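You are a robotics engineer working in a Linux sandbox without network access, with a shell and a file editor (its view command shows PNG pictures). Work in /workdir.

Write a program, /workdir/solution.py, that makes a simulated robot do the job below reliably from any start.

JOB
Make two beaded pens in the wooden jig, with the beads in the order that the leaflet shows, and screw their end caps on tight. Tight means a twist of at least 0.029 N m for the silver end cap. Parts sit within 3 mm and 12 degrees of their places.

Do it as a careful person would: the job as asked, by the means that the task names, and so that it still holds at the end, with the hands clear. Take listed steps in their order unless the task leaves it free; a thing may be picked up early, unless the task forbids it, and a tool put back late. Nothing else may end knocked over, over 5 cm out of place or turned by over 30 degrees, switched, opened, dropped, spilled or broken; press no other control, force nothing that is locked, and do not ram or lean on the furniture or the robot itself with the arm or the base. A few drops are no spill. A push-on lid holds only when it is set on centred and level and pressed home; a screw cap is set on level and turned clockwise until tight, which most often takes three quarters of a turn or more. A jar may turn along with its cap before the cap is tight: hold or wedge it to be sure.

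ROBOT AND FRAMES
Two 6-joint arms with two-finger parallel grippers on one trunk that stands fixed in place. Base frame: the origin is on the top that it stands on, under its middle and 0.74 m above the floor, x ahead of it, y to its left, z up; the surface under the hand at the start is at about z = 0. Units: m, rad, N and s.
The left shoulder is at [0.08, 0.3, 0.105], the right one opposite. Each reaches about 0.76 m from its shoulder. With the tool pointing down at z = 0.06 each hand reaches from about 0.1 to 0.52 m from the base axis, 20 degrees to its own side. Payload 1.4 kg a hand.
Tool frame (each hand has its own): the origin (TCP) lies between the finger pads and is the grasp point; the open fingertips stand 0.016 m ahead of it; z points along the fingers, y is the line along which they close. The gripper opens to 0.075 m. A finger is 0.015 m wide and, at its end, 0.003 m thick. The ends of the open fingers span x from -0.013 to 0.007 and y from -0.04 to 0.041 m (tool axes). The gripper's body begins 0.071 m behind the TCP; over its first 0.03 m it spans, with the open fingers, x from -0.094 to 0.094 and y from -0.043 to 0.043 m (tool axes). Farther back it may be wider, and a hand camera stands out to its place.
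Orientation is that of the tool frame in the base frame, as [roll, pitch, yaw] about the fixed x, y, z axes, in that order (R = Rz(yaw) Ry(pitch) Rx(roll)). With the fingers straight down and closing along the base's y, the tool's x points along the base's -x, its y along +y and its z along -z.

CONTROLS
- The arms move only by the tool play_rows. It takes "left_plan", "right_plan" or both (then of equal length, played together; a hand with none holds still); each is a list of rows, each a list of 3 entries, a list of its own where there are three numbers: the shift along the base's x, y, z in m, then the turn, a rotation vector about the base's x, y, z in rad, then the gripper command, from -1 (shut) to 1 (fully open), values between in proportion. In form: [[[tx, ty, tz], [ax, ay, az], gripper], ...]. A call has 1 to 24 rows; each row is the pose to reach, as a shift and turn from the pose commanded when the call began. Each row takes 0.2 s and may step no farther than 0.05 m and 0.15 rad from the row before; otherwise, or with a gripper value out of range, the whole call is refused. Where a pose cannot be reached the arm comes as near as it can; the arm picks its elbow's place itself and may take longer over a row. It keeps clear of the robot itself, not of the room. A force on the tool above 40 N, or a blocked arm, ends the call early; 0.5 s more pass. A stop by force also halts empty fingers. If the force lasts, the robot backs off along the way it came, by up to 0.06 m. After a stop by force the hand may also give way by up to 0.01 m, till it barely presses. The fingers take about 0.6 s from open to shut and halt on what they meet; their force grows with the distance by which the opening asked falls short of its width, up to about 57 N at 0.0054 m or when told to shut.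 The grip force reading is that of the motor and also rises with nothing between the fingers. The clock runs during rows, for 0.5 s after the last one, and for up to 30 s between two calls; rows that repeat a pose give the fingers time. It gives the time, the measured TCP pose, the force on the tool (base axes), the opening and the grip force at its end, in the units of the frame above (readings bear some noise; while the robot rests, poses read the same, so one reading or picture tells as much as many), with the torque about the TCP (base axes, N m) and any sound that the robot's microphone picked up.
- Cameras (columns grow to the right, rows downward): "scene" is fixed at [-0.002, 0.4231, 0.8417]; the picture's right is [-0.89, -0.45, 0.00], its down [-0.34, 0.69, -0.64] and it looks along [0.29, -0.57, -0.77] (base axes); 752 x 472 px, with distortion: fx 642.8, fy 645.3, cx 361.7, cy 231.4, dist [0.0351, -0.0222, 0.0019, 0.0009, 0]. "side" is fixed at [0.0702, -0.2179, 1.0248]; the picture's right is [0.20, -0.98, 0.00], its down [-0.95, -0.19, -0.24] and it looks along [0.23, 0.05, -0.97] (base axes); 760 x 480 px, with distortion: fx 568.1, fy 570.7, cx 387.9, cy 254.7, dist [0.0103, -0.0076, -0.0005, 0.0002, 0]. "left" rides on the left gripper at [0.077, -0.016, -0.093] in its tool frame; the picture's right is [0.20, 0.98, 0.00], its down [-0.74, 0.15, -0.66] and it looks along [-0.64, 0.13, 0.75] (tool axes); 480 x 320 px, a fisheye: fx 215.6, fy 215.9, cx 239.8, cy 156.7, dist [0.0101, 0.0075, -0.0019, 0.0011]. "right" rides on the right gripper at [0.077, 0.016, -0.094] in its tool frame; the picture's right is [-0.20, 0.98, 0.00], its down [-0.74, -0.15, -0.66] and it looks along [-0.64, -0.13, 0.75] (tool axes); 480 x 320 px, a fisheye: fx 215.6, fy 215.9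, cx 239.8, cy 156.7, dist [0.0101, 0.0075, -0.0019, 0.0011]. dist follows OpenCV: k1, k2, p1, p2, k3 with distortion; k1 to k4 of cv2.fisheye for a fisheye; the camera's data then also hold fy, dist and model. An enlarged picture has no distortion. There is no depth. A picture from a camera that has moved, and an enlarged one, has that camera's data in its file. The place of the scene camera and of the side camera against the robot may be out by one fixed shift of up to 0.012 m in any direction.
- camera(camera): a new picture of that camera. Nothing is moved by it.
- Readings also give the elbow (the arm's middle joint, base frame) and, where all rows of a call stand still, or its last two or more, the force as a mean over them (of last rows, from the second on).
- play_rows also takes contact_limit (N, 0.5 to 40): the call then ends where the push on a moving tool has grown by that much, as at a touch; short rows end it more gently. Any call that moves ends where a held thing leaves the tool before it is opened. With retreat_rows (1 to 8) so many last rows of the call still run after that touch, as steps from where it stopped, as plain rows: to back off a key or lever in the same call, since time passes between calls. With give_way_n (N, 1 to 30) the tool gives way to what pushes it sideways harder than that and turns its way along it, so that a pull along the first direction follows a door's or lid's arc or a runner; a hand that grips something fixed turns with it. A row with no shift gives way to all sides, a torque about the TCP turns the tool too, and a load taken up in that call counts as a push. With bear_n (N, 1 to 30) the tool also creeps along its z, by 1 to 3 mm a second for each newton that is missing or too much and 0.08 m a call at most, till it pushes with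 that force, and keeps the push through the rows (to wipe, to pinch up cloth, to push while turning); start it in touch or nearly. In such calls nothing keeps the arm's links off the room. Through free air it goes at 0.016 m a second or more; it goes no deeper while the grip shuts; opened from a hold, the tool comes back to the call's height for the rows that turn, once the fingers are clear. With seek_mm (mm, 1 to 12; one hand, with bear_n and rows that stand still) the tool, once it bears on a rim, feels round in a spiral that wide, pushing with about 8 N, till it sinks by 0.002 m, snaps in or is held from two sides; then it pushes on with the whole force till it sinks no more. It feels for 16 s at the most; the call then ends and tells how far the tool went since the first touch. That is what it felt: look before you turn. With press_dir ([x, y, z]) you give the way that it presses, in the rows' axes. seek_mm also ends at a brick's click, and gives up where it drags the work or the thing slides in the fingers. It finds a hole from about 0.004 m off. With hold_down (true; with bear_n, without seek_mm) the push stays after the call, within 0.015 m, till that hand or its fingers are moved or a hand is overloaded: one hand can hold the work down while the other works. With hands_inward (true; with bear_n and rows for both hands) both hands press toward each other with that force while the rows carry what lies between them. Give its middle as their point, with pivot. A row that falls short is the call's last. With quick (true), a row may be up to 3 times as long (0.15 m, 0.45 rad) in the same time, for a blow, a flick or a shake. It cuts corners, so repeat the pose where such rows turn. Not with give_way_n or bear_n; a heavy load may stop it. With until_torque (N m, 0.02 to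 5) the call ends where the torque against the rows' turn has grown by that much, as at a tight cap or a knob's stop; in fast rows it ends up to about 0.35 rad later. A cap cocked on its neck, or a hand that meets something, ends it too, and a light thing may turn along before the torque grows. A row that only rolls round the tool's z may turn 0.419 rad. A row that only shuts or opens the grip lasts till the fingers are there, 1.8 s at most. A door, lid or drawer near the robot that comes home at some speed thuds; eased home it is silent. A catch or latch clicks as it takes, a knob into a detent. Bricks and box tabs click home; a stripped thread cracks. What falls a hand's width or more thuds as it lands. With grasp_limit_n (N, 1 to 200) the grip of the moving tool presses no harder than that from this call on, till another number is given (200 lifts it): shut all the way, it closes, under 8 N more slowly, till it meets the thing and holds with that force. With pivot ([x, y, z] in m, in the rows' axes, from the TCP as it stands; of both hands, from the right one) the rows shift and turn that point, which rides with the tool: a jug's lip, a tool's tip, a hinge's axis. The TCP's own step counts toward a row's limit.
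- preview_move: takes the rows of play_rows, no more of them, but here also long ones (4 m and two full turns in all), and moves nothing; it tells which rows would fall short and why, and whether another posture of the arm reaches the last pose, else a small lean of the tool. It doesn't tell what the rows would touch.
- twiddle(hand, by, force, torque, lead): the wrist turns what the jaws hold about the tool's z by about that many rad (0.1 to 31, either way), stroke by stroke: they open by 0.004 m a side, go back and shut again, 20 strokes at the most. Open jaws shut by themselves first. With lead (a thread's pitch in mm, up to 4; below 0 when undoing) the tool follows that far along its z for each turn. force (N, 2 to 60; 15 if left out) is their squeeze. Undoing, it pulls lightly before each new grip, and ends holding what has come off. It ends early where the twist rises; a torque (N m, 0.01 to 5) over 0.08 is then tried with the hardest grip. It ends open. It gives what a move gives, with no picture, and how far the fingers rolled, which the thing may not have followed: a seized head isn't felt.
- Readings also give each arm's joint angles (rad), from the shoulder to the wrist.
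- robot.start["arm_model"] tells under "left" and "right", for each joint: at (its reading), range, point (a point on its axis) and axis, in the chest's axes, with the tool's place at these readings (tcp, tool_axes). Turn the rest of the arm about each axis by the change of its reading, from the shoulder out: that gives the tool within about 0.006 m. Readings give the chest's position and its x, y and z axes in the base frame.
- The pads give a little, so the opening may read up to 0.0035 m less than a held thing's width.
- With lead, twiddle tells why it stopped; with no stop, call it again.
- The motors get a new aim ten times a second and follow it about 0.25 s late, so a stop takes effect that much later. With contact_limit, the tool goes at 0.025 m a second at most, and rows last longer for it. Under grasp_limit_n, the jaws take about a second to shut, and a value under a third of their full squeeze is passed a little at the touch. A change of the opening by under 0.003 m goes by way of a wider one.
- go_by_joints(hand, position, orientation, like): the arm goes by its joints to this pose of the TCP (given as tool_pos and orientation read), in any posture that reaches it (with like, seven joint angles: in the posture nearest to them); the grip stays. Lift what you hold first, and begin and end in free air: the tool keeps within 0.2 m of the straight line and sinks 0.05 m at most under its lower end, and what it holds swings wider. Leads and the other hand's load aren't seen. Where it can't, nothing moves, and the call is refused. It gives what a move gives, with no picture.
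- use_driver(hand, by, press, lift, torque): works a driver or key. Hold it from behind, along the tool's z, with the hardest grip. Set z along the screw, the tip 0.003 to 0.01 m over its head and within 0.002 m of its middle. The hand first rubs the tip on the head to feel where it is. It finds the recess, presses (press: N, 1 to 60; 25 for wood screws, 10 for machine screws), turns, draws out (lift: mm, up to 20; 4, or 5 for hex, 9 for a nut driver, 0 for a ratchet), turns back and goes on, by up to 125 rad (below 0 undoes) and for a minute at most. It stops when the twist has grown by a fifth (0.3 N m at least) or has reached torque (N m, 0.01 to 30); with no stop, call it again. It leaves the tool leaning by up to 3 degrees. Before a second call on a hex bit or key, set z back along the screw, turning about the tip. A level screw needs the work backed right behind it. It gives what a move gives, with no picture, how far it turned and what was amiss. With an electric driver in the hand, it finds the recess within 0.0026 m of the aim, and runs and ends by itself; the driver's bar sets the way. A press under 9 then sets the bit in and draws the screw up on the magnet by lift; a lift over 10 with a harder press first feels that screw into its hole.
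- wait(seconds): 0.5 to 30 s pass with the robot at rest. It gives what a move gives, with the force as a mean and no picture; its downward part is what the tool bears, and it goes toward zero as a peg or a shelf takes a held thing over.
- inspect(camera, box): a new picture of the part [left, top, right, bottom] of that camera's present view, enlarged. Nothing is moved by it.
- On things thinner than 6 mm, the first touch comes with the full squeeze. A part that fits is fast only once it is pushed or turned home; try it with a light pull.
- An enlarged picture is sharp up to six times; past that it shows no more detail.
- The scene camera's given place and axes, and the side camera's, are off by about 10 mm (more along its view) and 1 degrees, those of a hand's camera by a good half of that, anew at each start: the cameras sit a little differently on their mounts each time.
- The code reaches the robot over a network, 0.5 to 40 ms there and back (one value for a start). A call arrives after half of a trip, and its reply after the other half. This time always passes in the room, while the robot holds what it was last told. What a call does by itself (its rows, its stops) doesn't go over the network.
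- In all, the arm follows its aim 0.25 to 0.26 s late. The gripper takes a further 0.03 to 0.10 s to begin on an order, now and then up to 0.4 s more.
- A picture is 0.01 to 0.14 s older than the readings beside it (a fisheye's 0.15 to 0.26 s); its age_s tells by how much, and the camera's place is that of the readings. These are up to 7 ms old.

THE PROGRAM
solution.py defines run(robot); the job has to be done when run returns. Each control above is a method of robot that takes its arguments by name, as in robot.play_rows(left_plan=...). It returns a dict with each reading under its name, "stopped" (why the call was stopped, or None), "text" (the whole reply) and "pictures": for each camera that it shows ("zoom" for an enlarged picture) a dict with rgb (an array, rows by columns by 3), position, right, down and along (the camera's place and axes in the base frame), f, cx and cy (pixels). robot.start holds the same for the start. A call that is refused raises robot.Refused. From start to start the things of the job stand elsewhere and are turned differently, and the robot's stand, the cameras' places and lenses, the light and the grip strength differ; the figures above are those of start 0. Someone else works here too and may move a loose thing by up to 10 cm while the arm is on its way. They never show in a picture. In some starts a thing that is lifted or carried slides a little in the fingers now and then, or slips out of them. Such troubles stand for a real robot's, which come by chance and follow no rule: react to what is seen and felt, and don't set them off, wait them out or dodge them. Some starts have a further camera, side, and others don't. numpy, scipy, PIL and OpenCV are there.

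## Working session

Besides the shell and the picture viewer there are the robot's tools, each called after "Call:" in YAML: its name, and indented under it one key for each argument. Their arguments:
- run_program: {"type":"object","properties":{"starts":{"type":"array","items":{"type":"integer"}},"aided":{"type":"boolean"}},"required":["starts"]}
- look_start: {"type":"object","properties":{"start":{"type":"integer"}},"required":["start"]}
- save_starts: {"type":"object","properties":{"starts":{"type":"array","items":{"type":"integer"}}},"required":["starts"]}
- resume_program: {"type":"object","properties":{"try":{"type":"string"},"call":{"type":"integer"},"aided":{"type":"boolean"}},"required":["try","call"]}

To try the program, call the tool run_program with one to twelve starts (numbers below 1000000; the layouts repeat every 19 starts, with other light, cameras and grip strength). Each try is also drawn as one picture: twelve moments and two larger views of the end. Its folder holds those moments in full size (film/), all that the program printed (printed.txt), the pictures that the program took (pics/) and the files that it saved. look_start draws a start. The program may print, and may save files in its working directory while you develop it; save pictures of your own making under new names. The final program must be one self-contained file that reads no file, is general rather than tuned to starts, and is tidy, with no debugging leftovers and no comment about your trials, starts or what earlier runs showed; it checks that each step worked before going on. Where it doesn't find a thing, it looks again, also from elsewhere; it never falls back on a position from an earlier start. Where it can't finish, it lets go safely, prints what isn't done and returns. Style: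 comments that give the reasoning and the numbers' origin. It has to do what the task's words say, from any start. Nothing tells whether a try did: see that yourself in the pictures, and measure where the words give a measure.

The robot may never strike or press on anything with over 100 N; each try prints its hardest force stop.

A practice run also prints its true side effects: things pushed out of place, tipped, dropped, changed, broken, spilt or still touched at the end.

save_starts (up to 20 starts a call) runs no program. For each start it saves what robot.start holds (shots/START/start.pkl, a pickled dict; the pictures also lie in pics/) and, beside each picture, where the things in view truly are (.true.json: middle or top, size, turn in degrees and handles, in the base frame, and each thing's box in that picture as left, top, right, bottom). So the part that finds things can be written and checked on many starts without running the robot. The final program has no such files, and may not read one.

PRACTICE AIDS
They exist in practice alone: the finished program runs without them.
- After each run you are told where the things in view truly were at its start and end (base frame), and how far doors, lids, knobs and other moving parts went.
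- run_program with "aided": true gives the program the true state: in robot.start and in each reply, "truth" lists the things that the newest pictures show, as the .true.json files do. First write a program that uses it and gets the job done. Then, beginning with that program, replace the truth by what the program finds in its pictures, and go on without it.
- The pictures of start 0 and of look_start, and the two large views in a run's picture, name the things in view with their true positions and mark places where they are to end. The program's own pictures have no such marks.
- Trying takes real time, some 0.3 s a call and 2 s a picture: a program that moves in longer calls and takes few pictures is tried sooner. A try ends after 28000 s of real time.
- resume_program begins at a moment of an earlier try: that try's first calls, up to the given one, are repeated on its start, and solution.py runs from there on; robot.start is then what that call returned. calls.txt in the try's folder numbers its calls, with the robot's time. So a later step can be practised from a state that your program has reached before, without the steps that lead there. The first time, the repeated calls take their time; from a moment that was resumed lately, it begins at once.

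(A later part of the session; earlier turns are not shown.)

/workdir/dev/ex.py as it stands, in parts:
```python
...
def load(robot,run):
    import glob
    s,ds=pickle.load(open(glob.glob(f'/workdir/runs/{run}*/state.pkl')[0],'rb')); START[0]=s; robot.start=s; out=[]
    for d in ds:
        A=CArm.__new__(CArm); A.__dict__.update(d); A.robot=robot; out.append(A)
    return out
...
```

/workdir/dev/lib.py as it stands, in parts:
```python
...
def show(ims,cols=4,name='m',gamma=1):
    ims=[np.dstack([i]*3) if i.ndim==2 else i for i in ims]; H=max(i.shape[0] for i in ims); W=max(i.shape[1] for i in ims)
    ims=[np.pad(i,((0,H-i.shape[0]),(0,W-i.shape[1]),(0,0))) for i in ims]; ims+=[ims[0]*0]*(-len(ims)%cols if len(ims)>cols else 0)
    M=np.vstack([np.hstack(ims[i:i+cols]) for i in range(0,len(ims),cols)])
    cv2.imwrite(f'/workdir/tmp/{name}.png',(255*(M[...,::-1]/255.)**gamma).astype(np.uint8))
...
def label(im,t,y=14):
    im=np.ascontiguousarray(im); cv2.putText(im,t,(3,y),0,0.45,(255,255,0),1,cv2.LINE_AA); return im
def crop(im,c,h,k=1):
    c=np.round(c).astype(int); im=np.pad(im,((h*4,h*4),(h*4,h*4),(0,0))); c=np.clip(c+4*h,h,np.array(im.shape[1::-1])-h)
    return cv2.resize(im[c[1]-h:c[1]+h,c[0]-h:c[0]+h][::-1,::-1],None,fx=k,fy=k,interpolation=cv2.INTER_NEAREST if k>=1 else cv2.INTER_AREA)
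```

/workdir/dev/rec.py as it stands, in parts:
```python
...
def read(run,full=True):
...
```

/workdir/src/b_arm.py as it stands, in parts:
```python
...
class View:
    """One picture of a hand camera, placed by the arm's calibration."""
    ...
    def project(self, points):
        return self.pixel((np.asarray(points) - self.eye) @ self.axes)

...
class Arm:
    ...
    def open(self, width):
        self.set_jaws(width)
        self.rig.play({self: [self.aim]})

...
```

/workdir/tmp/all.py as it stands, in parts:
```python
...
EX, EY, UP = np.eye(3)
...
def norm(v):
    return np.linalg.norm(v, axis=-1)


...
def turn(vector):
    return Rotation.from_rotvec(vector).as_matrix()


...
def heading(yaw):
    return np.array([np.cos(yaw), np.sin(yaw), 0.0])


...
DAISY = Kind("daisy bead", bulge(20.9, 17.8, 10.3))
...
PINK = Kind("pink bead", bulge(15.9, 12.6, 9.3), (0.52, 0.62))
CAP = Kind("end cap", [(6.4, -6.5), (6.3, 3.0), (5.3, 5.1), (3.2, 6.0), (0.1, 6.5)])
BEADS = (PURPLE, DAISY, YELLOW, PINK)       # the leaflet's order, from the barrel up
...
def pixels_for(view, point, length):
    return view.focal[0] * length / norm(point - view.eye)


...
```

```bash
cd /workdir; head -c 28000 src/i_job.py
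```

```text
# ---------------------------------------------------------------- the job

AROUND = np.radians(np.arange(-180, 180, 10))
TILTS = np.array([-0.6, -0.45, -0.3, -0.1, 0.1, 0.25, 0.35, 0.45, 0.55, 0.66])      # beyond these the hand meets the table
DETOUR = 7          # the cost of setting a part down to take it anew
PINCH = 15          # N
Pick = namedtuple("Pick", "cost arm posture attitude direct")


class Job:
    def __init__(self, robot):
        self.rig = Rig(robot)
        self.scene = Scene(self.rig)
        self.space = self.scene.space

    # ---- choosing postures

    def rate(self, arm, stages, attitudes, width=None, spare=()):
        """For each attitude the postures at some stages (places of the TCP), and the cost of them all."""
        postures, cost = [], np.zeros(len(attitudes))
        for places in stages:
            live = np.flatnonzero(np.isfinite(cost))
            q = np.zeros((len(attitudes), 6))
            if len(live):
                q[live], reached = arm.postures(places[live], attitudes[live])
                cost[live[~reached]], live = np.inf, live[reached]
            if len(live):
                gap, crowding = self.space.room(arm, q[live], width, spare, beside=TUCKED)
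                cost[live] += crowding + 30 * (gap < -1.5 * MM) + np.maximum(1 - arm.leeway(q[live]) / 0.2, 0) ** 2
            postures.append(q)
        cost += sum(8 * (np.abs(postures[0] - barred).max(1) < 0.25) for barred in arm.barred)
        return np.stack(postures, 1), cost

    def stations(self, grip, target, yaws):
        """Postures that hold the load upright above the target, with their costs, the best first."""
        attitudes = turn(np.outer(yaws, UP)) @ grip.axes.T
        places = target - attitudes @ grip.point
        q, cost = self.rate(grip.arm, [places + 25 * MM * UP, places + 8 * MM * UP], attitudes, grip.width + 0.01)
        cost += contortion(q)
        return [(cost[i], q[i]) for i in np.argsort(cost) if cost[i] < 30]

    def take_posts(self, grip, target, yaws):
        """Bring the load above the target, and the other hand to where its camera sees both from another side."""
        holder, watcher = grip.arm, self.rig.other(grip.arm)
        options = list(itertools.product(AROUND, (0.2, 0.45, 0.7), (0.19, 0.23, 0.28)))
        attitudes = np.array([attitude(yaw, tilt) for yaw, tilt, _ in options])
        distances = np.array([option[2] for option in options])
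        sight = attitudes @ watcher.lens_axes[:, 2]
        posts, cost = self.rate(watcher, [target - sight * distances[:, None] - attitudes @ watcher.lens], attitudes, OPEN)
        posts, cost = np.r_[posts[cost < 30, 0], [watcher.q]], np.r_[cost[cost < 30] + 0.4, 0]
        eyes, axes = watcher.camera(posts)
        sight, distances = unit(target - eyes), norm(target - eyes)
        cost += 8 * distances + 30 * ((sight * axes[:, :, 2]).sum(1) < 0.97) + 3 * np.maximum(-sight[:, 2] - 0.5, 0)
        lines = target - sight[:, None] * np.arange(0.03, 0.19, 0.008)[:, None]
        cost += 3 * np.maximum(1 - self.space.gaps(lines, self.scene.pens_at(target)).min(1) / 0.012, 0)
        best = (30, None, None)
        for own, station in self.stations(grip, target, yaws)[:8]:
            q = station[-1]
            gap, crowding = self.space.room(watcher, posts, OPEN, beside=q)
            p, R = holder.pose(q)
            centres, radii = balls(holder, q)
            hidden = gaps_between(lines, centres[0] + target - p - R @ grip.point, radii).min(1)
            # From ahead and aside the fingers hide least, and the two views still cross well.
            apart = np.abs(wrap(bearing(sight) - bearing(target - holder.camera(q)[0])))
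            total = own + cost + crowding + 30 * (gap < 8 * MM) + ((apart - 2.05) / 0.5) ** 2 \
                + 3 * np.maximum(1 - hidden / 0.004, 0)
            best = min(best, (total.min(), station, posts[total.argmin()]), key=lambda option: option[0])
        if best[1] is None:
            raise Trouble("no posture serves both hands at the jig")
        self.space.travel(holder, *best[1])
        if np.any(best[2] != watcher.q):
            watcher.set_jaws(OPEN)
            self.space.travel(watcher, best[2], others_yield=False)
        return [holder, watcher]

    def let_go(self, grip, width):
        grip.arm.open(width)
        grip.arm.grip = None

    # ---- blanks

    def fetch_blank(self):
        scene, options = self.scene, []
        for arm, pen in itertools.product(self.rig.arms, scene.blanks):
            # The pads have to meet two flats. The tool leans far enough for the rod to pass the gripper's body.
            poses = list(itertools.product(np.arange(6) * np.pi / 3, (-0.17, 0, 0.17), (0.82, 0.95)))
            attitudes = np.array([attitude(bearing(pen.axes[:, 0]) + flat + off, tilt) for flat, off, tilt in poses])
            places = pen.along(0.066) - attitudes[:, :, 2] * 4 * MM
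            q, cost = self.rate(arm, [places - attitudes[:, :, 2] * 0.055, places, places + 0.055 * UP], attitudes, 0.036, [pen])
            cost += [abs(off) * 3 + tilt for _, off, tilt in poses]
            options.append((cost.min(), arm, pen, q[cost.argmin()], attitudes[cost.argmin()]))
        cost, arm, pen, q, R = min(options, key=lambda option: option[0], default=[np.inf] * 5)
        if cost > 30:
            raise Lost("no blank is within reach")
        arm.set_jaws(0.036)
        self.space.travel(arm, *q)
        foot = RACK_SIZE[2] - SEAT
        middle = (foot + BARREL_TOP) / 2
        view = arm.zoom(pen.along(middle), 0.045)
        found, share = range_by_size(
            view, lambda at: barrel_outline(view, at - UP * middle, pen.axes, foot, BARREL_TOP, (True, True)),
            pen.along(middle), 0.015, 0.1, swing=0.06, dark=True)
        log("blank", share, found - pen.along(middle))
        if share < 0.5:
            raise Lost("the blank is not where it was seen")
        pen.point = found - UP * middle
        place = pen.along(0.066) - R[:, 2] * 4 * MM
        arm.line(place, R)
        arm.nudge(np.zeros(3), place, 1.0 * MM, 2 * MM, tries=3)
        arm.shut(40)
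        log("width", arm.width)
        if not 8.5 * MM < arm.width < 13 * MM:
            arm.open(0.036)
            arm.shift(-0.055 * R[:, 2])
            raise Lost("the fingers missed the blank")
        arm.grip = Grip(arm, None, pen.point, frame_about(UP, R[:, 2]))
        scene.blanks.remove(pen)
        scene.update()
        arm.shift(0.06 * UP, pace=8 * MM)

    def seat_blank(self, grip):
        scene, arm = self.scene, grip.arm
        index = scene.pens.index(None)
        hole = scene.holes[index]
        corners = scene.yaw + np.arange(6) * np.pi / 3
        arms = self.take_posts(grip, hole, corners)

        def blank_outline(view, point):
            axes = grip.place()[1]
            return outside(barrel_outline(view, point - axes[:, 2] * SHOULDER, axes, SHOULDER, 0.052, (True, False)),
                           grip.covers(view))

        blank = Track(blank_outline, grow=0.04, swing=0.12, dark=True)
        mouth = Track(lambda view, centre: hole_outline(view, centre, scene.yaw), rise=0.3, dark=True)
        for height, reach in ((14 * MM, 14 * MM), (3 * MM, 4 * MM)):
            corner = corners[np.abs(wrap(corners - bearing(grip.place()[1][:, 0]))).argmin()]
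            arm.line(hole + height * UP, turn(UP * corner) @ grip.axes.T, grip.point, pace=6 * MM)
            if height < 10 * MM:
                arm.nudge(grip.point, hole + height * UP, 1.2 * MM, 2 * MM, tries=2)
            views = [a.zoom(hole + 0.022 * UP, 0.036) for a in arms]
            point, axes = grip.place()
            shoulder = blank.find(views, point + axes[:, 2] * SHOULDER, reach)
            axis, seen = blank.axis(views, shoulder, axes[:, 2]), mouth.find(views, hole, min(reach, 8 * MM))
            log("pen", blank.share, mouth.share, shoulder - seen, axis, seen)
            if blank.share < 0.45 or mouth.share < 0.35:
                raise Trouble("the blank and its hole are not seen well enough")
            hole, grip.axes = seen, arm.pose()[1].T @ frame_about(axis, axes[:, 0])
            grip.seen_at(shoulder - axis * SHOULDER)
        self.work_in(grip, hole, corner)
        seat = hole - (JIG_SIZE[2] - SEAT) * UP
        arm.line(seat, point=grip.point, pace=3 * MM)
        log("pushed", grip.place()[0] - seat, arm.force / 1000)
        scene.pens[index] = pen = Pen(seat, corner)
        self.let_go(grip, 0.036)
        scene.update()
        arm.shift(-0.06 * arm.pose()[1][:, 2])
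        top = Track(lambda view, at: barrel_outline(view, at - UP * BARREL_TOP, pen.axes, 0.045, BARREL_TOP, (False, True)),
                    grow=0.04, swing=0.06, dark=True)
        found = top.find([a.zoom(pen.along(0.065), 0.036) for a in arms], pen.along(BARREL_TOP), 0.012)
        log("seated", top.share, found - pen.along(BARREL_TOP))
        pen.axes = frame_about(found - seat, pen.axes[:, 0])

    def work_in(self, grip, hole, corner):
        """Get the barrel's shoulder past the rim, which leaves it only 0.4 mm all round.

        The blank leans and is pressed round the rim in a circle, wide enough to make the soft arm follow.
        On one side the shoulder's low edge drops in; on the other the wall holds that edge, and the rest falls in.
        """
        arm, shoulder = grip.arm, grip.point + grip.axes[:, 2] * SHOULDER
        radii, angles = np.r_[0, 0, 5, [9] * 19, 4, 0] * MM, np.radians(np.r_[[180] * 3, 180:-361:-30, 0, 0])
        for toward, twist in ((1, 0), (-1, 0), (2, 0.06), (-2, -0.06)):
            way = corner + toward * np.pi / 3
            R = turn(0.1 * heading(way + np.pi / 2)) @ turn(UP * (corner + twist)) @ grip.axes.T
            arm.line(hole + 3 * MM * UP, R, shoulder)
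            circle = [hole - 4 * MM * UP + radius * heading(way + angle) for radius, angle in zip(radii, angles)]
            arm.follow(arm.postures(circle - R @ shoulder, [R] * len(circle), arm.q)[0])
            arm.line(hole - 9 * MM * UP, turn(UP * corner) @ grip.axes.T, shoulder, pace=3 * MM)
            p, R = arm.pose()
            log("rub", (p + R @ shoulder - hole))
            if (p + R @ shoulder - hole)[2] < -4 * MM:
                return
        raise Trouble("the blank does not go into the jig")

    # ---- beads and caps

    def plan_pick(self, part, pen):
        """The best hand and attitude for a part, and whether it can go to the pen as it is held then."""
        yaws = AROUND if abs(part.axis[2]) > 0.99 else bearing(part.axis) + np.add.outer([0, np.pi], [-0.15, 0, 0.15]).ravel()
        plan = self.best_pick(part, pen, TILTS, yaws, [0.0])
        if plan.cost > 30:
            # A hand reaches some centimetres farther if its camera nearly touches the table and it leans sideways.
            stretched = self.best_pick(part, None, (0.6, 0.66, 0.72), yaws, np.arange(-4, 5) * 0.17)
            plan = min(plan, stretched, key=lambda option: option.cost)
        return plan

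    def best_pick(self, part, pen, tilts, yaws, banks):
        kind, options = part.kind, []
        poses = np.array([(yaw, tilt, bank) for tilt in tilts for yaw in yaws for bank in banks])
        attitudes = np.array([attitude(*pose) for pose in poses])
        offsets = np.einsum("nij,nj->ni", attitudes, pad_point(attitudes, part.rest(), kind.radius))
        places = part.centre - offsets
        for arm in self.rig.arms:
            q, cost = self.rate(arm, [places + 0.055 * UP, places + 3 * MM * UP], attitudes, opening(kind), [part])
            cost += contortion(q) + 6 * np.abs(attitudes[:, 2, 1])
            cost += 4 * np.maximum(arm.chain.low[2] + 0.3 - q[:, 0, 2], 0)
            cost += sum(6 * (norm(turn_of(attitudes @ R.T)) < 0.3) for R in part.failed)
            onward = np.full(len(poses), DETOUR, float)
            if part.axis is not UP:
                lean = np.abs(upright_tilt(kind, part.axis @ attitudes))
                cost += 8 * np.maximum(lean - TILTS[-1], 0) + 20 * (part.axis @ attitudes)[:, 1] ** 2
            elif pen:
                # A tilt serves at the pen if three headings do; under 0.15 the gripper's body would hide the rod.
                above = self.rate(arm, [pen.along(PEN_LENGTH + 0.02) - offsets], attitudes, 2 * kind.radius)[1]
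                above = np.repeat(np.sort(above.reshape(len(tilts), -1))[:, 2], len(yaws)) + 2 * np.abs(poses[:, 1] - 0.5)
                onward = np.where(poses[:, 1] > 0.15, np.minimum(above, DETOUR), DETOUR)
            best = (cost + onward).argmin()
            options.append(Pick(cost[best] + onward[best], arm, q[best], attitudes[best], onward[best] < DETOUR))
        return min(options, key=lambda option: option.cost)

    def look_at(self, arm, part, R):
        """Place a part from just above it, and tell how it lies. Returns whether that is as was thought."""
        kind, pad, views = part.kind, pad_point(R, part.rest(), part.kind.radius), []
        # A standing part shows as such at a glance; for the others a steeper view is added.
        for height in (0.028, 0.085):
            arm.line(part.centre + height * UP, R, pad)
            views.append(arm.zoom(part.centre, 0.026))
            if len(views) == 1:
                fit = views[0].edges.fit(part_outline(views[0], kind, part.centre, part.axis, mouth=False), views[0].project(part.centre),
                                         pixels_for(views[0], part.centre, 0.014), 0.08)
                guess = views[0].eye + views[0].ray(fit.pixel) * norm(part.centre - views[0].eye)
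                if fit.share < 0.25 or not has_colour(views[0], kind, guess):
                    log("not seen", fit.share)
                    break
            axis = likely_axis(views, kind, guess)
            if axis is UP or abs(axis @ part.axis) > 0.95 and part.axis is not UP or len(views) == 2:
                found, share = range_by_size(views[0], lambda at: part_outline(views[0], kind, at, axis), guess, 4 * MM, 0.08)
                log("seen", share, found - part.centre)
                if share < 0.45:
                    break
                turned = axis @ part.axis
                # The size tells the distance better than the height of the table does, which the arm knows roughly.
                part.axis, part.centre = axis, 0.75 * found + 0.25 * views[0].on_plane(views[0].project(found), part.centre[2])
                return (turned if kind is CAP else abs(turned)) > 0.95
        self.scene.rejected.append(part)
        raise Lost(f"the {kind.name} is not where it was seen")

    def fetch_part(self, pen, kind):
        part = next((part for part in self.scene.parts if part.kind is kind), None)
        if part is None:
            self.scene.rejected.clear()
            raise Lost(f"no {kind.name} is to be seen")
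        cost, arm, q, R, direct = self.plan_pick(part, pen)
        log("pick", part.centre, part.axis, arm.side, cost, bearing(R[:, 1]) - np.pi / 2, np.arcsin(-R[2, 0]), direct)
        if cost > 60:
            raise Lost(f"the {kind.name} is out of reach")
        arm.set_jaws(opening(kind))
        part.failed.append(R)
        self.space.travel(arm, *q)
        if not self.look_at(arm, part, R):
            part.failed.pop()
            return
        pad = pad_point(R, part.rest(), kind.radius)
        arm.line(part.centre + 0.012 * UP, R, pad)
        arm.nudge(pad, part.centre + 0.012 * UP, 1.2 * MM, 3 * MM, tries=3)
        # Aiming a little low lets the fingertips rest on the table, which sets their height better than the joints can.
        arm.line(part.centre - 2.5 * MM * UP, R, pad, pace=6 * MM)
        p, R = arm.pose()
        log("down", p + R @ pad - part.centre)
        arm.shut(PINCH)
        log("width", arm.width)
        if not holds(arm, kind, 1.8 * MM if part.axis is UP else 3.5 * MM):
            arm.open(opening(kind))
            arm.shift(0.04 * UP)
            raise Trouble(f"the fingers missed the {kind.name}")
        p, R = arm.pose()
        centre = p + R @ (R.T @ (part.centre - p) * [1, 0, 1])
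        axis = unit(R @ (R.T @ part.axis * [1, 0, 1])) if part.axis is not UP else UP
        axis = -axis if kind is not CAP and axis @ R[:, 2] > 0 else axis
        arm.grip = Grip(arm, kind, centre - axis * kind.height / 2, frame_about(axis), direct)
        self.scene.parts.remove(part)
        self.scene.update()
        arm.shift(0.05 * UP)

    def put_down(self, grip):
        """Set a part down in a free place where a hand gets at it well, and as nearly upright as the table allows."""
        arm, kind = grip.arm, grip.kind
        axis = grip.axes[:, 2]
        bank = np.arctan(axis[1] / (axis[2] - 1e-9))
        upright, middle = upright_tilt(kind, turn(EX * bank) @ axis), grip.point + axis * kind.height / 2
        tips = np.concatenate([on_finger(FINGER_TIP, side, grip.width) for side in (-1, 1)])
        bases = np.array([other.chain.base for other in self.rig.arms for _ in range(24)])
        ways = np.array([heading(yaw) * reach for reach in (0.26, 0.3, 0.35) for yaw in np.linspace(-1.3, 0.3, 8)])
        spots = bases + np.r_[ways, ways * [1, -1, 1]]
        free = self.space.gaps(spots + 0.06 * UP) > 0.059
        options = []
        for tilt in {np.clip(upright, low, TILTS[-1]) for low in (-0.6, -0.3)}:
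            attitudes = np.array([attitude(yaw, tilt, bank) for yaw in AROUND[::2]])
            which, how = np.array(list(itertools.product(np.flatnonzero(free), range(len(attitudes))))).T
            R = attitudes[how]
            lowest = max(Part(kind, middle, axis=R[0] @ axis).rest(), ((middle - tips) @ R[0, 2]).max())
            places = spots[which] + lowest * UP - R @ middle
            q, cost = self.rate(arm, [places + 0.05 * UP, places + 3 * MM * UP], R, opening(kind))
            cost += contortion(q) + 8 * abs(upright - tilt) + norm(spots[which] - arm.pose()[0])
            if abs(upright - tilt) > 0.4:
                # If it falls back on its side, the end that belongs on top is to face an arm.
                cost += 2 * (unit(level(R @ axis)) * unit(spots - bases)[which]).sum(1)
            best = cost.argmin()
            options.append((cost[best], q[best], R[best], spots[which[best]], lowest, abs(upright - tilt)))
        cost, q, R, spot, lowest, lean = min(options, key=lambda option: option[0])
        log("put", spot, cost, upright, lean)
        if cost > 45:
            raise Trouble(f"there is no place to put the {kind.name} down")
        self.space.travel(arm, *q)
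        arm.line(spot + (lowest - 1 * MM) * UP, R, middle, pace=8 * MM)
        p, R = arm.pose()
        part = Part(kind, level(p + R @ middle), axis=UP if lean < 0.7 else unit(level(R @ axis)))
        part.centre[2] = part.rest()
        self.let_go(grip, opening(kind))
        arm.shift(0.05 * UP)
        self.scene.parts.insert(0, part)
        self.scene.update()

    def thread(self, grip, pen):
        arm, kind, tip = grip.arm, grip.kind, pen.along(PEN_LENGTH)
        grip.fit = False        # should this fail, the part is set down and taken anew
        arms = self.take_posts(grip, tip, AROUND)
        arm.line(tip + 10 * MM * UP, point=grip.point)

        def held_outline(view, mouth):
            axis = grip.place()[1][:, 2]
            return outside(part_outline(view, kind, mouth + axis * kind.height / 2, axis), grip.covers(view))

        def free_rod(view, top):
            mouth, axes = grip.place()
            cover = hull(view.project(mouth + held.strays[view.arm] + (kind.body + UP * kind.height / 2) @ axes.T))
            return outside(rod_outline(view, top, pen.axes[:, 2], min(PEN_LENGTH - pen.filled(), 0.03)),
                           [cover] + grip.covers(view))

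        held, rod = Track(held_outline, grow=0.03), Track(free_rod, swing=0.04)

        def measure(reach):
            nonlocal tip
            views = [a.zoom(tip - 2 * MM * UP, 0.028) for a in arms]
            mouth = held.find(views, grip.place()[0], reach)
            grip.seen_at(mouth)
            tip = rod.find(views, tip, reach)
            log("rod", held.share, rod.share, mouth - tip, grip.point, tip, held.strays[arm], rod.strays[arm])
            return mouth - tip

        measure(8 * MM)
        for attempt in range(4):
            for _ in range(3):
                arm.nudge(grip.point, tip - 3 * MM * arm.dip_line(grip.point)[0], 0.4 * MM, 1 * MM)
                gap = measure(2.5 * MM)
                if norm(level(gap + gap[2] * arm.dip_line(grip.point)[0])) < 0.7 * MM and gap[2] > 0.5 * MM:
                    break
            arm.dip(grip.point, gap[2] + 6 * MM)
            gap = grip.place()[0] - tip
            log("dip", gap, arm.force / 1000)
            if gap[2] < -2 * MM:
                break
            arm.dip(grip.point, -6 * MM)
        else:
            raise Trouble(f"the {kind.name} does not go onto the rod")
        pen.axes = frame_about(tip - pen.point, pen.axes[:, 0])
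        pen.point = tip - pen.axes[:, 2] * PEN_LENGTH
        self.let_go(grip, opening(kind))
        arm.shift(0.03 * UP - 0.02 * arm.pose()[1][:, 2])
        centre = pen.along(min(pen.filled(), PEN_LENGTH - 3 * MM) + kind.height / 2)
        view = arms[1].zoom(centre, 0.025)
        fit = view.edges.fit(part_outline(view, kind, centre, mouth=False), view.project(centre), pixels_for(view, centre, 6 * MM), 0.04)
        log("on", fit.share, (fit.pixel - view.project(centre)) / pixels_for(view, centre, 1), has_colour(view, kind, centre))
        if fit.share < 0.4 or not has_colour(view, kind, centre):
            raise Lost(f"the {kind.name} did not stay on the rod")
        pen.parts.append(kind)
        self.scene.update()

    # ---- screwing

    def plan_strokes(self, pen, centre):
        """The hand and the longest run of headings through which it can turn the cap, clockwise."""
        options, yaws = [], np.radians(np.arange(180, -180, -5))
        for arm, tilt in itertools.product(self.rig.arms, (0.35, 0.45, 0.55, 0.65, 0.75)):
            attitudes = np.array([attitude(yaw, tilt) for yaw in yaws])
            pad = pad_point(attitudes[0], CAP.height / 2 - 1 * MM)
            q, cost = self.rate(arm, [centre - attitudes @ pad], attitudes, 0.03, [pen])
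            runs, count = ndimage.label((cost < 1.2) & (arm.leeway(q).min(1) > 0.07))
            for run in range(1, count + 1):
                index = np.flatnonzero(runs == run)
                index = index[max(0, (len(index) - 23) // 2):][:23]
                options.append((len(index) - 5 * tilt, arm, attitudes[index], pad))
        return max(options, key=lambda option: option[0], default=[0] * 4)

    def screw(self, pen):
        centre = pen.along(PEN_LENGTH - 3 * MM + CAP.height / 2)
        worth, arm, attitudes, pad = self.plan_strokes(pen, centre)
        if worth < 3:
            raise Trouble("no hand can turn the cap")
        log("strokes", arm.side, len(attitudes), np.arcsin(-attitudes[0][2, 0]))
        self.space.travel(self.rig.other(arm), TUCKED)
        arm.set_jaws(0.03)
        self.space.travel(arm, arm.postures(centre + 0.035 * UP - attitudes[0] @ pad, attitudes[0])[0][0])
        arm.line(centre + 0.012 * UP, attitudes[0], pad)

        def sweep(order):
            return arm.follow(arm.postures(centre - order @ pad, order, arm.q)[0])

        turned = 0
        for stroke in range(26):
            view = arm.zoom(centre - 6 * MM * UP, 0.02)
            cap, share = range_by_size(view, lambda at: part_outline(view, CAP, at), centre, 6 * MM, 0.04)
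            below = cap - UP * (CAP.height + PINK.height) / 2
            fit = view.edges.fit(outside(part_outline(view, PINK, below, mouth=False), [hull(view.project(cap + CAP.body))]),
                                 view.project(below), pixels_for(view, below, 4 * MM), 0.03)
            ray = view.ray(fit.pixel)
            gap = below[2] - (view.eye + ray * norm(level(below - view.eye)) / norm(level(ray)))[2]
            ray = unit(cap - view.eye)
            seen = view.eye + ray * (0.8 * norm(centre - view.eye) + 0.2 * norm(cap - view.eye))
            p, R = arm.pose()
            log("cap", turned / 2 / np.pi, share, fit.share, gap * 1000, cap - centre, p + R @ pad - seen)
            centre = seen
            if stroke == 0:
                arm.line(centre, attitudes[0], pad)
            arm.nudge(pad, centre, 1.5 * MM, 1 * MM, tries=3)
            arm.shut(16)
            first = arm.width
            sweep(attitudes[1::2] if len(attitudes) % 2 == 0 else attitudes[2::2])
            p, R = arm.pose()
            log("stroke", first, arm.width, p + R @ pad - centre)
            turned += (len(attitudes) - 1) * np.radians(5)
            arm.open(0.03)
            if turned > 5.3 * 2 * np.pi:
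                break
            sweep(attitudes[::-1][1::2] if len(attitudes) % 2 == 0 else attitudes[::-1][2::2])
        arm.shift(0.04 * UP)
        pen.tight = True

    # ---- the order of the steps

    def next_step(self):
        scene = self.scene
        grip = next((arm.grip for arm in self.rig.arms if arm.grip), None)
        if not scene.holes:
            return scene.first_survey, ()
        if None in scene.pens:
            return (self.seat_blank, (grip,)) if grip else (self.fetch_blank, ())
        for pen in scene.pens:
            if CAP in pen.parts and not pen.tight:
                return self.screw, (pen,)
        pen = min(scene.pens, key=lambda pen: len(pen.parts))
        if grip:
            return (self.thread, (grip, pen)) if grip.fit else (self.put_down, (grip,))
        if CAP not in pen.parts:
            return self.fetch_part, (pen, (BEADS + (CAP,))[len(pen.parts)])

    def do(self):
        troubles = 0
        while step := self.next_step():
            try:
                step[0](*step[1])
            except Trouble as trouble:
                log("TROUBLE", trouble)
                troubles += 1
                if troubles > 5:
                    raise
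                for arm in self.rig.arms:
                    if arm.grip and arm.width < 4 * MM:
                        arm.grip, trouble = None, Lost()
                if isinstance(trouble, Lost):
                    self.scene.survey_again()
        for arm in self.rig.arms:
            self.space.travel(arm, TUCKED)


def contortion(postures):
    """A small cost for a wrist that is bent sideways or rolled, where the calibration holds less well."""
    return 0.15 * (postures[:, 0, 5] ** 2 + (postures[:, 0, 4] - np.pi / 2) ** 2)


def opening(kind):
    return 2 * kind.radius + 14 * MM


def holds(arm, kind, within):
    """Whether the fingers' opening is that of a part; the pads give by about 0.7 mm."""
    return abs(arm.width - 2 * kind.radius + 0.7 * MM) < within


def upright_tilt(kind, axis):
    """The tool's tilt at which a part with this axis in the tool stands. A bead may stand on either end."""
    tilt = np.arctan2(-axis[..., 0], -axis[..., 2])
    return tilt if kind is CAP else wrap(2 * tilt) / 2


def run(robot):
    Job(robot).do()
```

```bash
cd /workdir; tail -c +28001 src/i_job.py
```

```text
(no output)
```

```bash
cd /workdir; cat dev/lg.sh; cat dev/lib.py; cat tmp/t3.py; dev/lg.sh 044 'TROUBLE|ASTRAY|may|Trace|Error' 200
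```

```text
#!/bin/bash
# lg.sh RUN [pattern] : short view of a log
for d in /workdir/runs/$1*; do echo "== $(basename $d)"; grep -E "${2:-TROUBLE|Error|Trouble:|Lost:|END|LEFT}" $d/log.txt | cut -c1-${3:-150}; done
import sys,glob,pickle,json,time; sys.path.insert(0,'/workdir/dev')
from rec import *
exec(compile(''.join(open(f).read() for f in sorted(glob.glob('/workdir/src/*.py'))),'/workdir/tmp/all.py','exec'))
open('/workdir/tmp/all.py','w').write(''.join(open(f).read() for f in sorted(glob.glob('/workdir/src/*.py'))))
np.set_printoptions(precision=2,suppress=True,linewidth=190)
def views(run):
    log=read(run); rob=type('R',(),{'start':log[0]}); rig=Rig(rob); V=[]
    for n,k,r in log[1:]:
        if isinstance(r,str): continue
        if n in('camera','inspect'):
            a=rig.arms[k['camera']=='right']; p=r['pictures']['zoom' if n=='inspect' else a.side]; v=View(a,p); v.pic=p; v.n=len(V); V.append(v)
        elif 'left_tool_pos' in r: rig.note(r)
    return rig,V
def truth(s):
    T={}
    for f in glob.glob(f'/workdir/shots/{s%19}/pics/*.true.json'):
        for t in json.load(open(f))['things']: T[(t['name'],tuple(t['centre']))]=t
    return list(T.values())
def show(ims,cols=4,name='m',gamma=1):
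    ims=[np.dstack([i]*3) if i.ndim==2 else i for i in ims]; H=max(i.shape[0] for i in ims); W=max(i.shape[1] for i in ims)
    ims=[np.pad(i,((0,H-i.shape[0]),(0,W-i.shape[1]),(0,0))) for i in ims]; ims+=[ims[0]*0]*(-len(ims)%cols if len(ims)>cols else 0)
    M=np.vstack([np.hstack(ims[i:i+cols]) for i in range(0,len(ims),cols)])
    cv2.imwrite(f'/workdir/tmp/{name}.png',(255*(M[...,::-1]/255.)**gamma).astype(np.uint8))
def dots(im,px,col=(0,255,0),r=1):
    for p in np.reshape(px,(-1,2)):
        if np.abs(p).max()<5000: cv2.circle(im,(int(p[0]*16),int(p[1]*16)),r*16,col,-1,cv2.LINE_AA,4)
    return im
import os
if os.path.exists('/workdir/tmp/m.png'): os.remove('/workdir/tmp/m.png')
def draw(v,ol,f=None,anchor=None,im=None,col=(0,255,0)):
    im=v.rgb.copy() if im is None else im; p=ol[:,:2]
    if f is not None:
        z=((p-anchor)@[1,1j])*f.scale*np.exp(1j*f.turn); p=np.c_[z.real,z.imag]+f.pixel
    for x,y in np.round(p).astype(int):
        if 0<=x<im.shape[1] and 0<=y<im.shape[0]: im[y,x]=col
    return im
def label(im,t,y=14):
    im=np.ascontiguousarray(im); cv2.putText(im,t,(3,y),0,0.45,(255,255,0),1,cv2.LINE_AA); return im
def crop(im,c,h,k=1):
    c=np.round(c).astype(int); im=np.pad(im,((h*4,h*4),(h*4,h*4),(0,0))); c=np.clip(c+4*h,h,np.array(im.shape[1::-1])-h)
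    return cv2.resize(im[c[1]-h:c[1]+h,c[0]-h:c[0]+h][::-1,::-1],None,fx=k,fy=k,interpolation=cv2.INTER_NEAREST if k>=1 else cv2.INTER_AREA)
import json,glob
def DEV(job):
    sc=job.scene; sc.first_survey(); out=[]; pen=Pen(level(sc.holes[0])+UP*SEAT,sc.yaw)
    TIP=[(448,-108),(227,-44),(174,-241),(359,371),(378,-167)]
    for part in list(sc.parts):
        try:
            tipped=any(norm(part.centre[:2]*1000-t)<12 for t in TIP) and part.kind in (CAP,PINK,DAISY)
            for k in range(5 if tipped else 1):
                cost,arm,q,R,d=job.plan_pick(part,pen)
                if cost>30: break
                arm.set_jaws(opening(part.kind)); job.space.travel(arm,*q); pad=pad_point(R,part.rest(),part.kind.radius); V=[]
                for h in (0.028,0.085):
                    arm.line(part.centre+h*UP,R,pad); V.append(arm.zoom(part.centre,0.026))
                R2=attitude(bearing(R[:,1])-np.pi/2,min(0.0,np.arcsin(-R[2,0])))
                if arm.postures(part.centre+0.05*UP-R2@pad,R2,arm.q)[1][0] and job.space.room(arm,arm.postures(part.centre+0.05*UP-R2@pad,R2,arm.q)[0],spare=[part])[0][0]>0.003:
                    arm.line(part.centre+0.05*UP,R2,pad); V.append(arm.zoom(part.centre,0.026)); arm.line(part.centre+0.055*UP,R,pad)
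                for v in V: v.rgb=cv2.imencode('.png',v.rgb)[1]
                out.append((part.kind.name,part.centre.copy(),[dict(rgb=v.rgb,eye=v.eye,axes=v.axes,focal=v.focal,centre=v.centre,size=v.size,wood=arm.wood) for v in V]))
                part.failed+=[turn(UP*y)@attitude(bearing(R[:,1])-np.pi/2,t) for y in(-0.3,0,0.3) for t in (0,0.3,0.55)]
                log('got',part.kind.name,part.centre,len(V),cost)
        except Trouble as e: log('TROUBLE',e)
    pickle.dump(out,open('looks.pkl','wb'))
== 044_start102
== 044_start105
154/138s f6 may right hand would fall short: row 12, 13, 14 (row 12: joint 4, 6 at its end (1 is at the shoulder); short by 0.011 m and 2.112 rad; another posture of the arm reaches the last pose)
== 044_start108
== 044_start110
== 044_start116
== 044_start121
== 044_start124
154/135s f6 may right hand would fall short: row 12, 13, 14 (row 12: joint 4, 6 at its end (1 is at the shoulder); short by 0.01 m and 2.129 rad; another posture of the arm reaches the last pose)
== 044_start127
== 044_start129
== 044_start97
```

```bash
cd /workdir; cat dev/off.py; cat dev/rec.py; du -sh runs; df -h /workdir | tail -1
```

```text
"""offline replay: off.py RUN [ck number]"""
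import sys,os,glob; sys.path[:0]=['/workdir/dev','/workdir']
os.system('rm -f /workdir/tmp/fit/*')
import solution as S
from rec import *
run=sys.argv[1]; r=Rec(None,run); ck=None
base=int(open(f'/workdir/runs/{run}/log.txt').readline().split('/')[0]); S.CK=''
if len(sys.argv)>2:
    ck=f'{run}/ck{int(sys.argv[2]):04d}.pkl'; r.n=int(sys.argv[2])-base
S.run(r,ck)
"""dev only: record / replay of robot calls"""
import pickle,glob,os,cv2,numpy as np
class Refused(Exception): pass
def pack(r):
    if isinstance(r,str) or not r.get('pictures'): return r
    return dict(r,pictures={k:dict(p,rgb=cv2.imencode('.png',p['rgb'])[1].tobytes()) for k,p in r['pictures'].items()})
def unpack(r):
    if isinstance(r,str) or not r.get('pictures'): return r
    return dict(r,pictures={k:dict(p,rgb=cv2.imdecode(np.frombuffer(p['rgb'],np.uint8),1) if isinstance(p['rgb'],bytes) else p['rgb']) for k,p in r['pictures'].items()})
class Rec:
    def __init__(s,robot,run=None,upto=0):
        s.robot=robot; s.t=0; s.n=0; s.old=[]; s.upto=upto; s.f=None; s.k=0
        s.Refused=robot.Refused if robot else Refused
        if run:
            s.old=read(run,False); s.start=unpack(s.old.pop(0))
        else: s.start=robot.start
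        if robot: s.put(pack(s.start))
    def put(s,x):
        if s.f is None or s.f.tell()>30e6: s.f=open('log%02d.pkl'%s.k,'wb'); s.k+=1
        pickle.dump(x,s.f); s.f.flush()
    def __getattr__(s,name):
        def call(**kw):
            n=s.n
            if s.old and (n<s.upto or not s.robot):
                if n>=len(s.old): raise EOFError('log ends')
                nm,k0,p=s.old[n]; r=unpack(p)
                if nm!=name: raise EOFError(f'replay diverged at {n}: {nm} vs {name}')
            else:
                try: r=getattr(s.robot,name)(**kw)
                except s.Refused as e: r=str(e)
                p=pack(r)
            s.n+=1
            if s.robot: s.put((name,kw,p))
            if isinstance(r,str): raise s.Refused(r)
            s.t=r.get('time',s.t)
            return r
        return call
def read(run,full=True):
    out=[]
    for fn in sorted(glob.glob(f'/workdir/runs/{run}/log*.pkl')):
        f=open(fn,'rb')
        while True:
            try: out.append(pickle.load(f))
            except (EOFError,pickle.UnpicklingError): break
    return [unpack(out[0])]+[(n,k,unpack(r)) for n,k,r in out[1:]] if full else out
2.5G	runs
/dev/vda        252G  4.2G   77G   6% /
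```

```bash
cd /workdir; cat > tmp/lk.py <<'EOF'
exec(open('/workdir/dev/lib.py').read())
def log(*a): pass
KINDS={k.name:k for k in BEADS+(CAP,)}
class A: pass
def mkview(d):
    v=View.__new__(View); v.rgb=cv2.imdecode(d['rgb'],1); v.eye,v.axes,v.focal,v.centre,v.size=d['eye'],d['axes'],d['focal'],d['centre'],d['size']; v.fisheye=None; v.arm=A(); v.arm.wood=d['wood']; return v
TIP={2:((448,-108),CAP,107,100),7:((227,-44),PINK,54,60),10:((174,-241),DAISY,90,-65),13:((359,371),CAP,90,180),15:((378,-167),CAP,90,75)}
D=[]
for s in (97,102,105,108,110,116,121,124,127,129):
    for name,c,V in pickle.load(open(f'/workdir/runs/044_start{s}/looks.pkl','rb')):
        k=KINDS[name]; t=TIP.get(s%19); ax=UP
        if t and t[1] is k and norm(c[:2]*1000-t[0])<12: ax=turn(heading(np.radians(t[3]))*np.radians(t[2]))@UP
        D.append((s,k,c,[mkview(d) for d in V],ax))
EOF
cat > tmp/a.py <<'EOF'
exec(open('/workdir/tmp/lk.py').read())
print(len(D), [ (i,d[0],d[1].name,len(d[3])) for i,d in enumerate(D) if d[4] is not UP])
ims=[]
for i,(s,k,c,V,ax) in enumerate(D):
    if ax is not UP:
        for v in V[:1]+V[2:]:
            h=int(pixels_for(v,c,0.02)); ims.append(label(cv2.resize(crop(v.rgb,v.project(c),h),(170,170),interpolation=cv2.INTER_AREA),f'{i} {s}'))
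show(ims,10,gamma=0.8)
EOF
python3 tmp/a.py
```

```text
140 [(9, 97, 'end cap', 3), (10, 97, 'end cap', 2), (11, 97, 'end cap', 2), (12, 97, 'end cap', 2), (13, 97, 'end cap', 3), (21, 102, 'pink bead', 3), (22, 102, 'pink bead', 3), (23, 102, 'pink bead', 3), (24, 102, 'pink bead', 3), (25, 102, 'pink bead', 3), (31, 105, 'daisy bead', 3), (32, 105, 'daisy bead', 3), (33, 105, 'daisy bead', 3), (34, 105, 'daisy bead', 3), (35, 105, 'daisy bead', 3), (50, 108, 'end cap', 3), (51, 108, 'end cap', 3), (52, 108, 'end cap', 3), (53, 108, 'end cap', 3), (54, 108, 'end cap', 3), (64, 110, 'end cap', 3), (65, 110, 'end cap', 3), (66, 110, 'end cap', 3), (67, 110, 'end cap', 2), (68, 110, 'end cap', 3), (79, 116, 'end cap', 2), (80, 116, 'end cap', 2), (81, 116, 'end cap', 3), (82, 116, 'end cap', 3), (83, 116, 'end cap', 2), (91, 121, 'pink bead', 3), (92, 121, 'pink bead', 3), (93, 121, 'pink bead', 3), (94, 121, 'pink bead', 3), (95, 121, 'pink bead', 3), (101, 124, 'daisy bead', 3), (102, 124, 'daisy bead', 3), (103, 124, 'daisy bead', 3), (104, 124, 'daisy bead', 3), (105, 124, 'daisy bead', 3), (120, 127, 'end cap', 3), (121, 127, 'end cap', 3), (122, 127, 'end cap', 3), (123, 127, 'end cap', 3), (124, 127, 'end cap', 3), (134, 129, 'end cap', 3), (135, 129, 'end cap', 3), (136, 129, 'end cap', 2), (137, 129, 'end cap', 3), (138, 129, 'end cap', 3)]
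```

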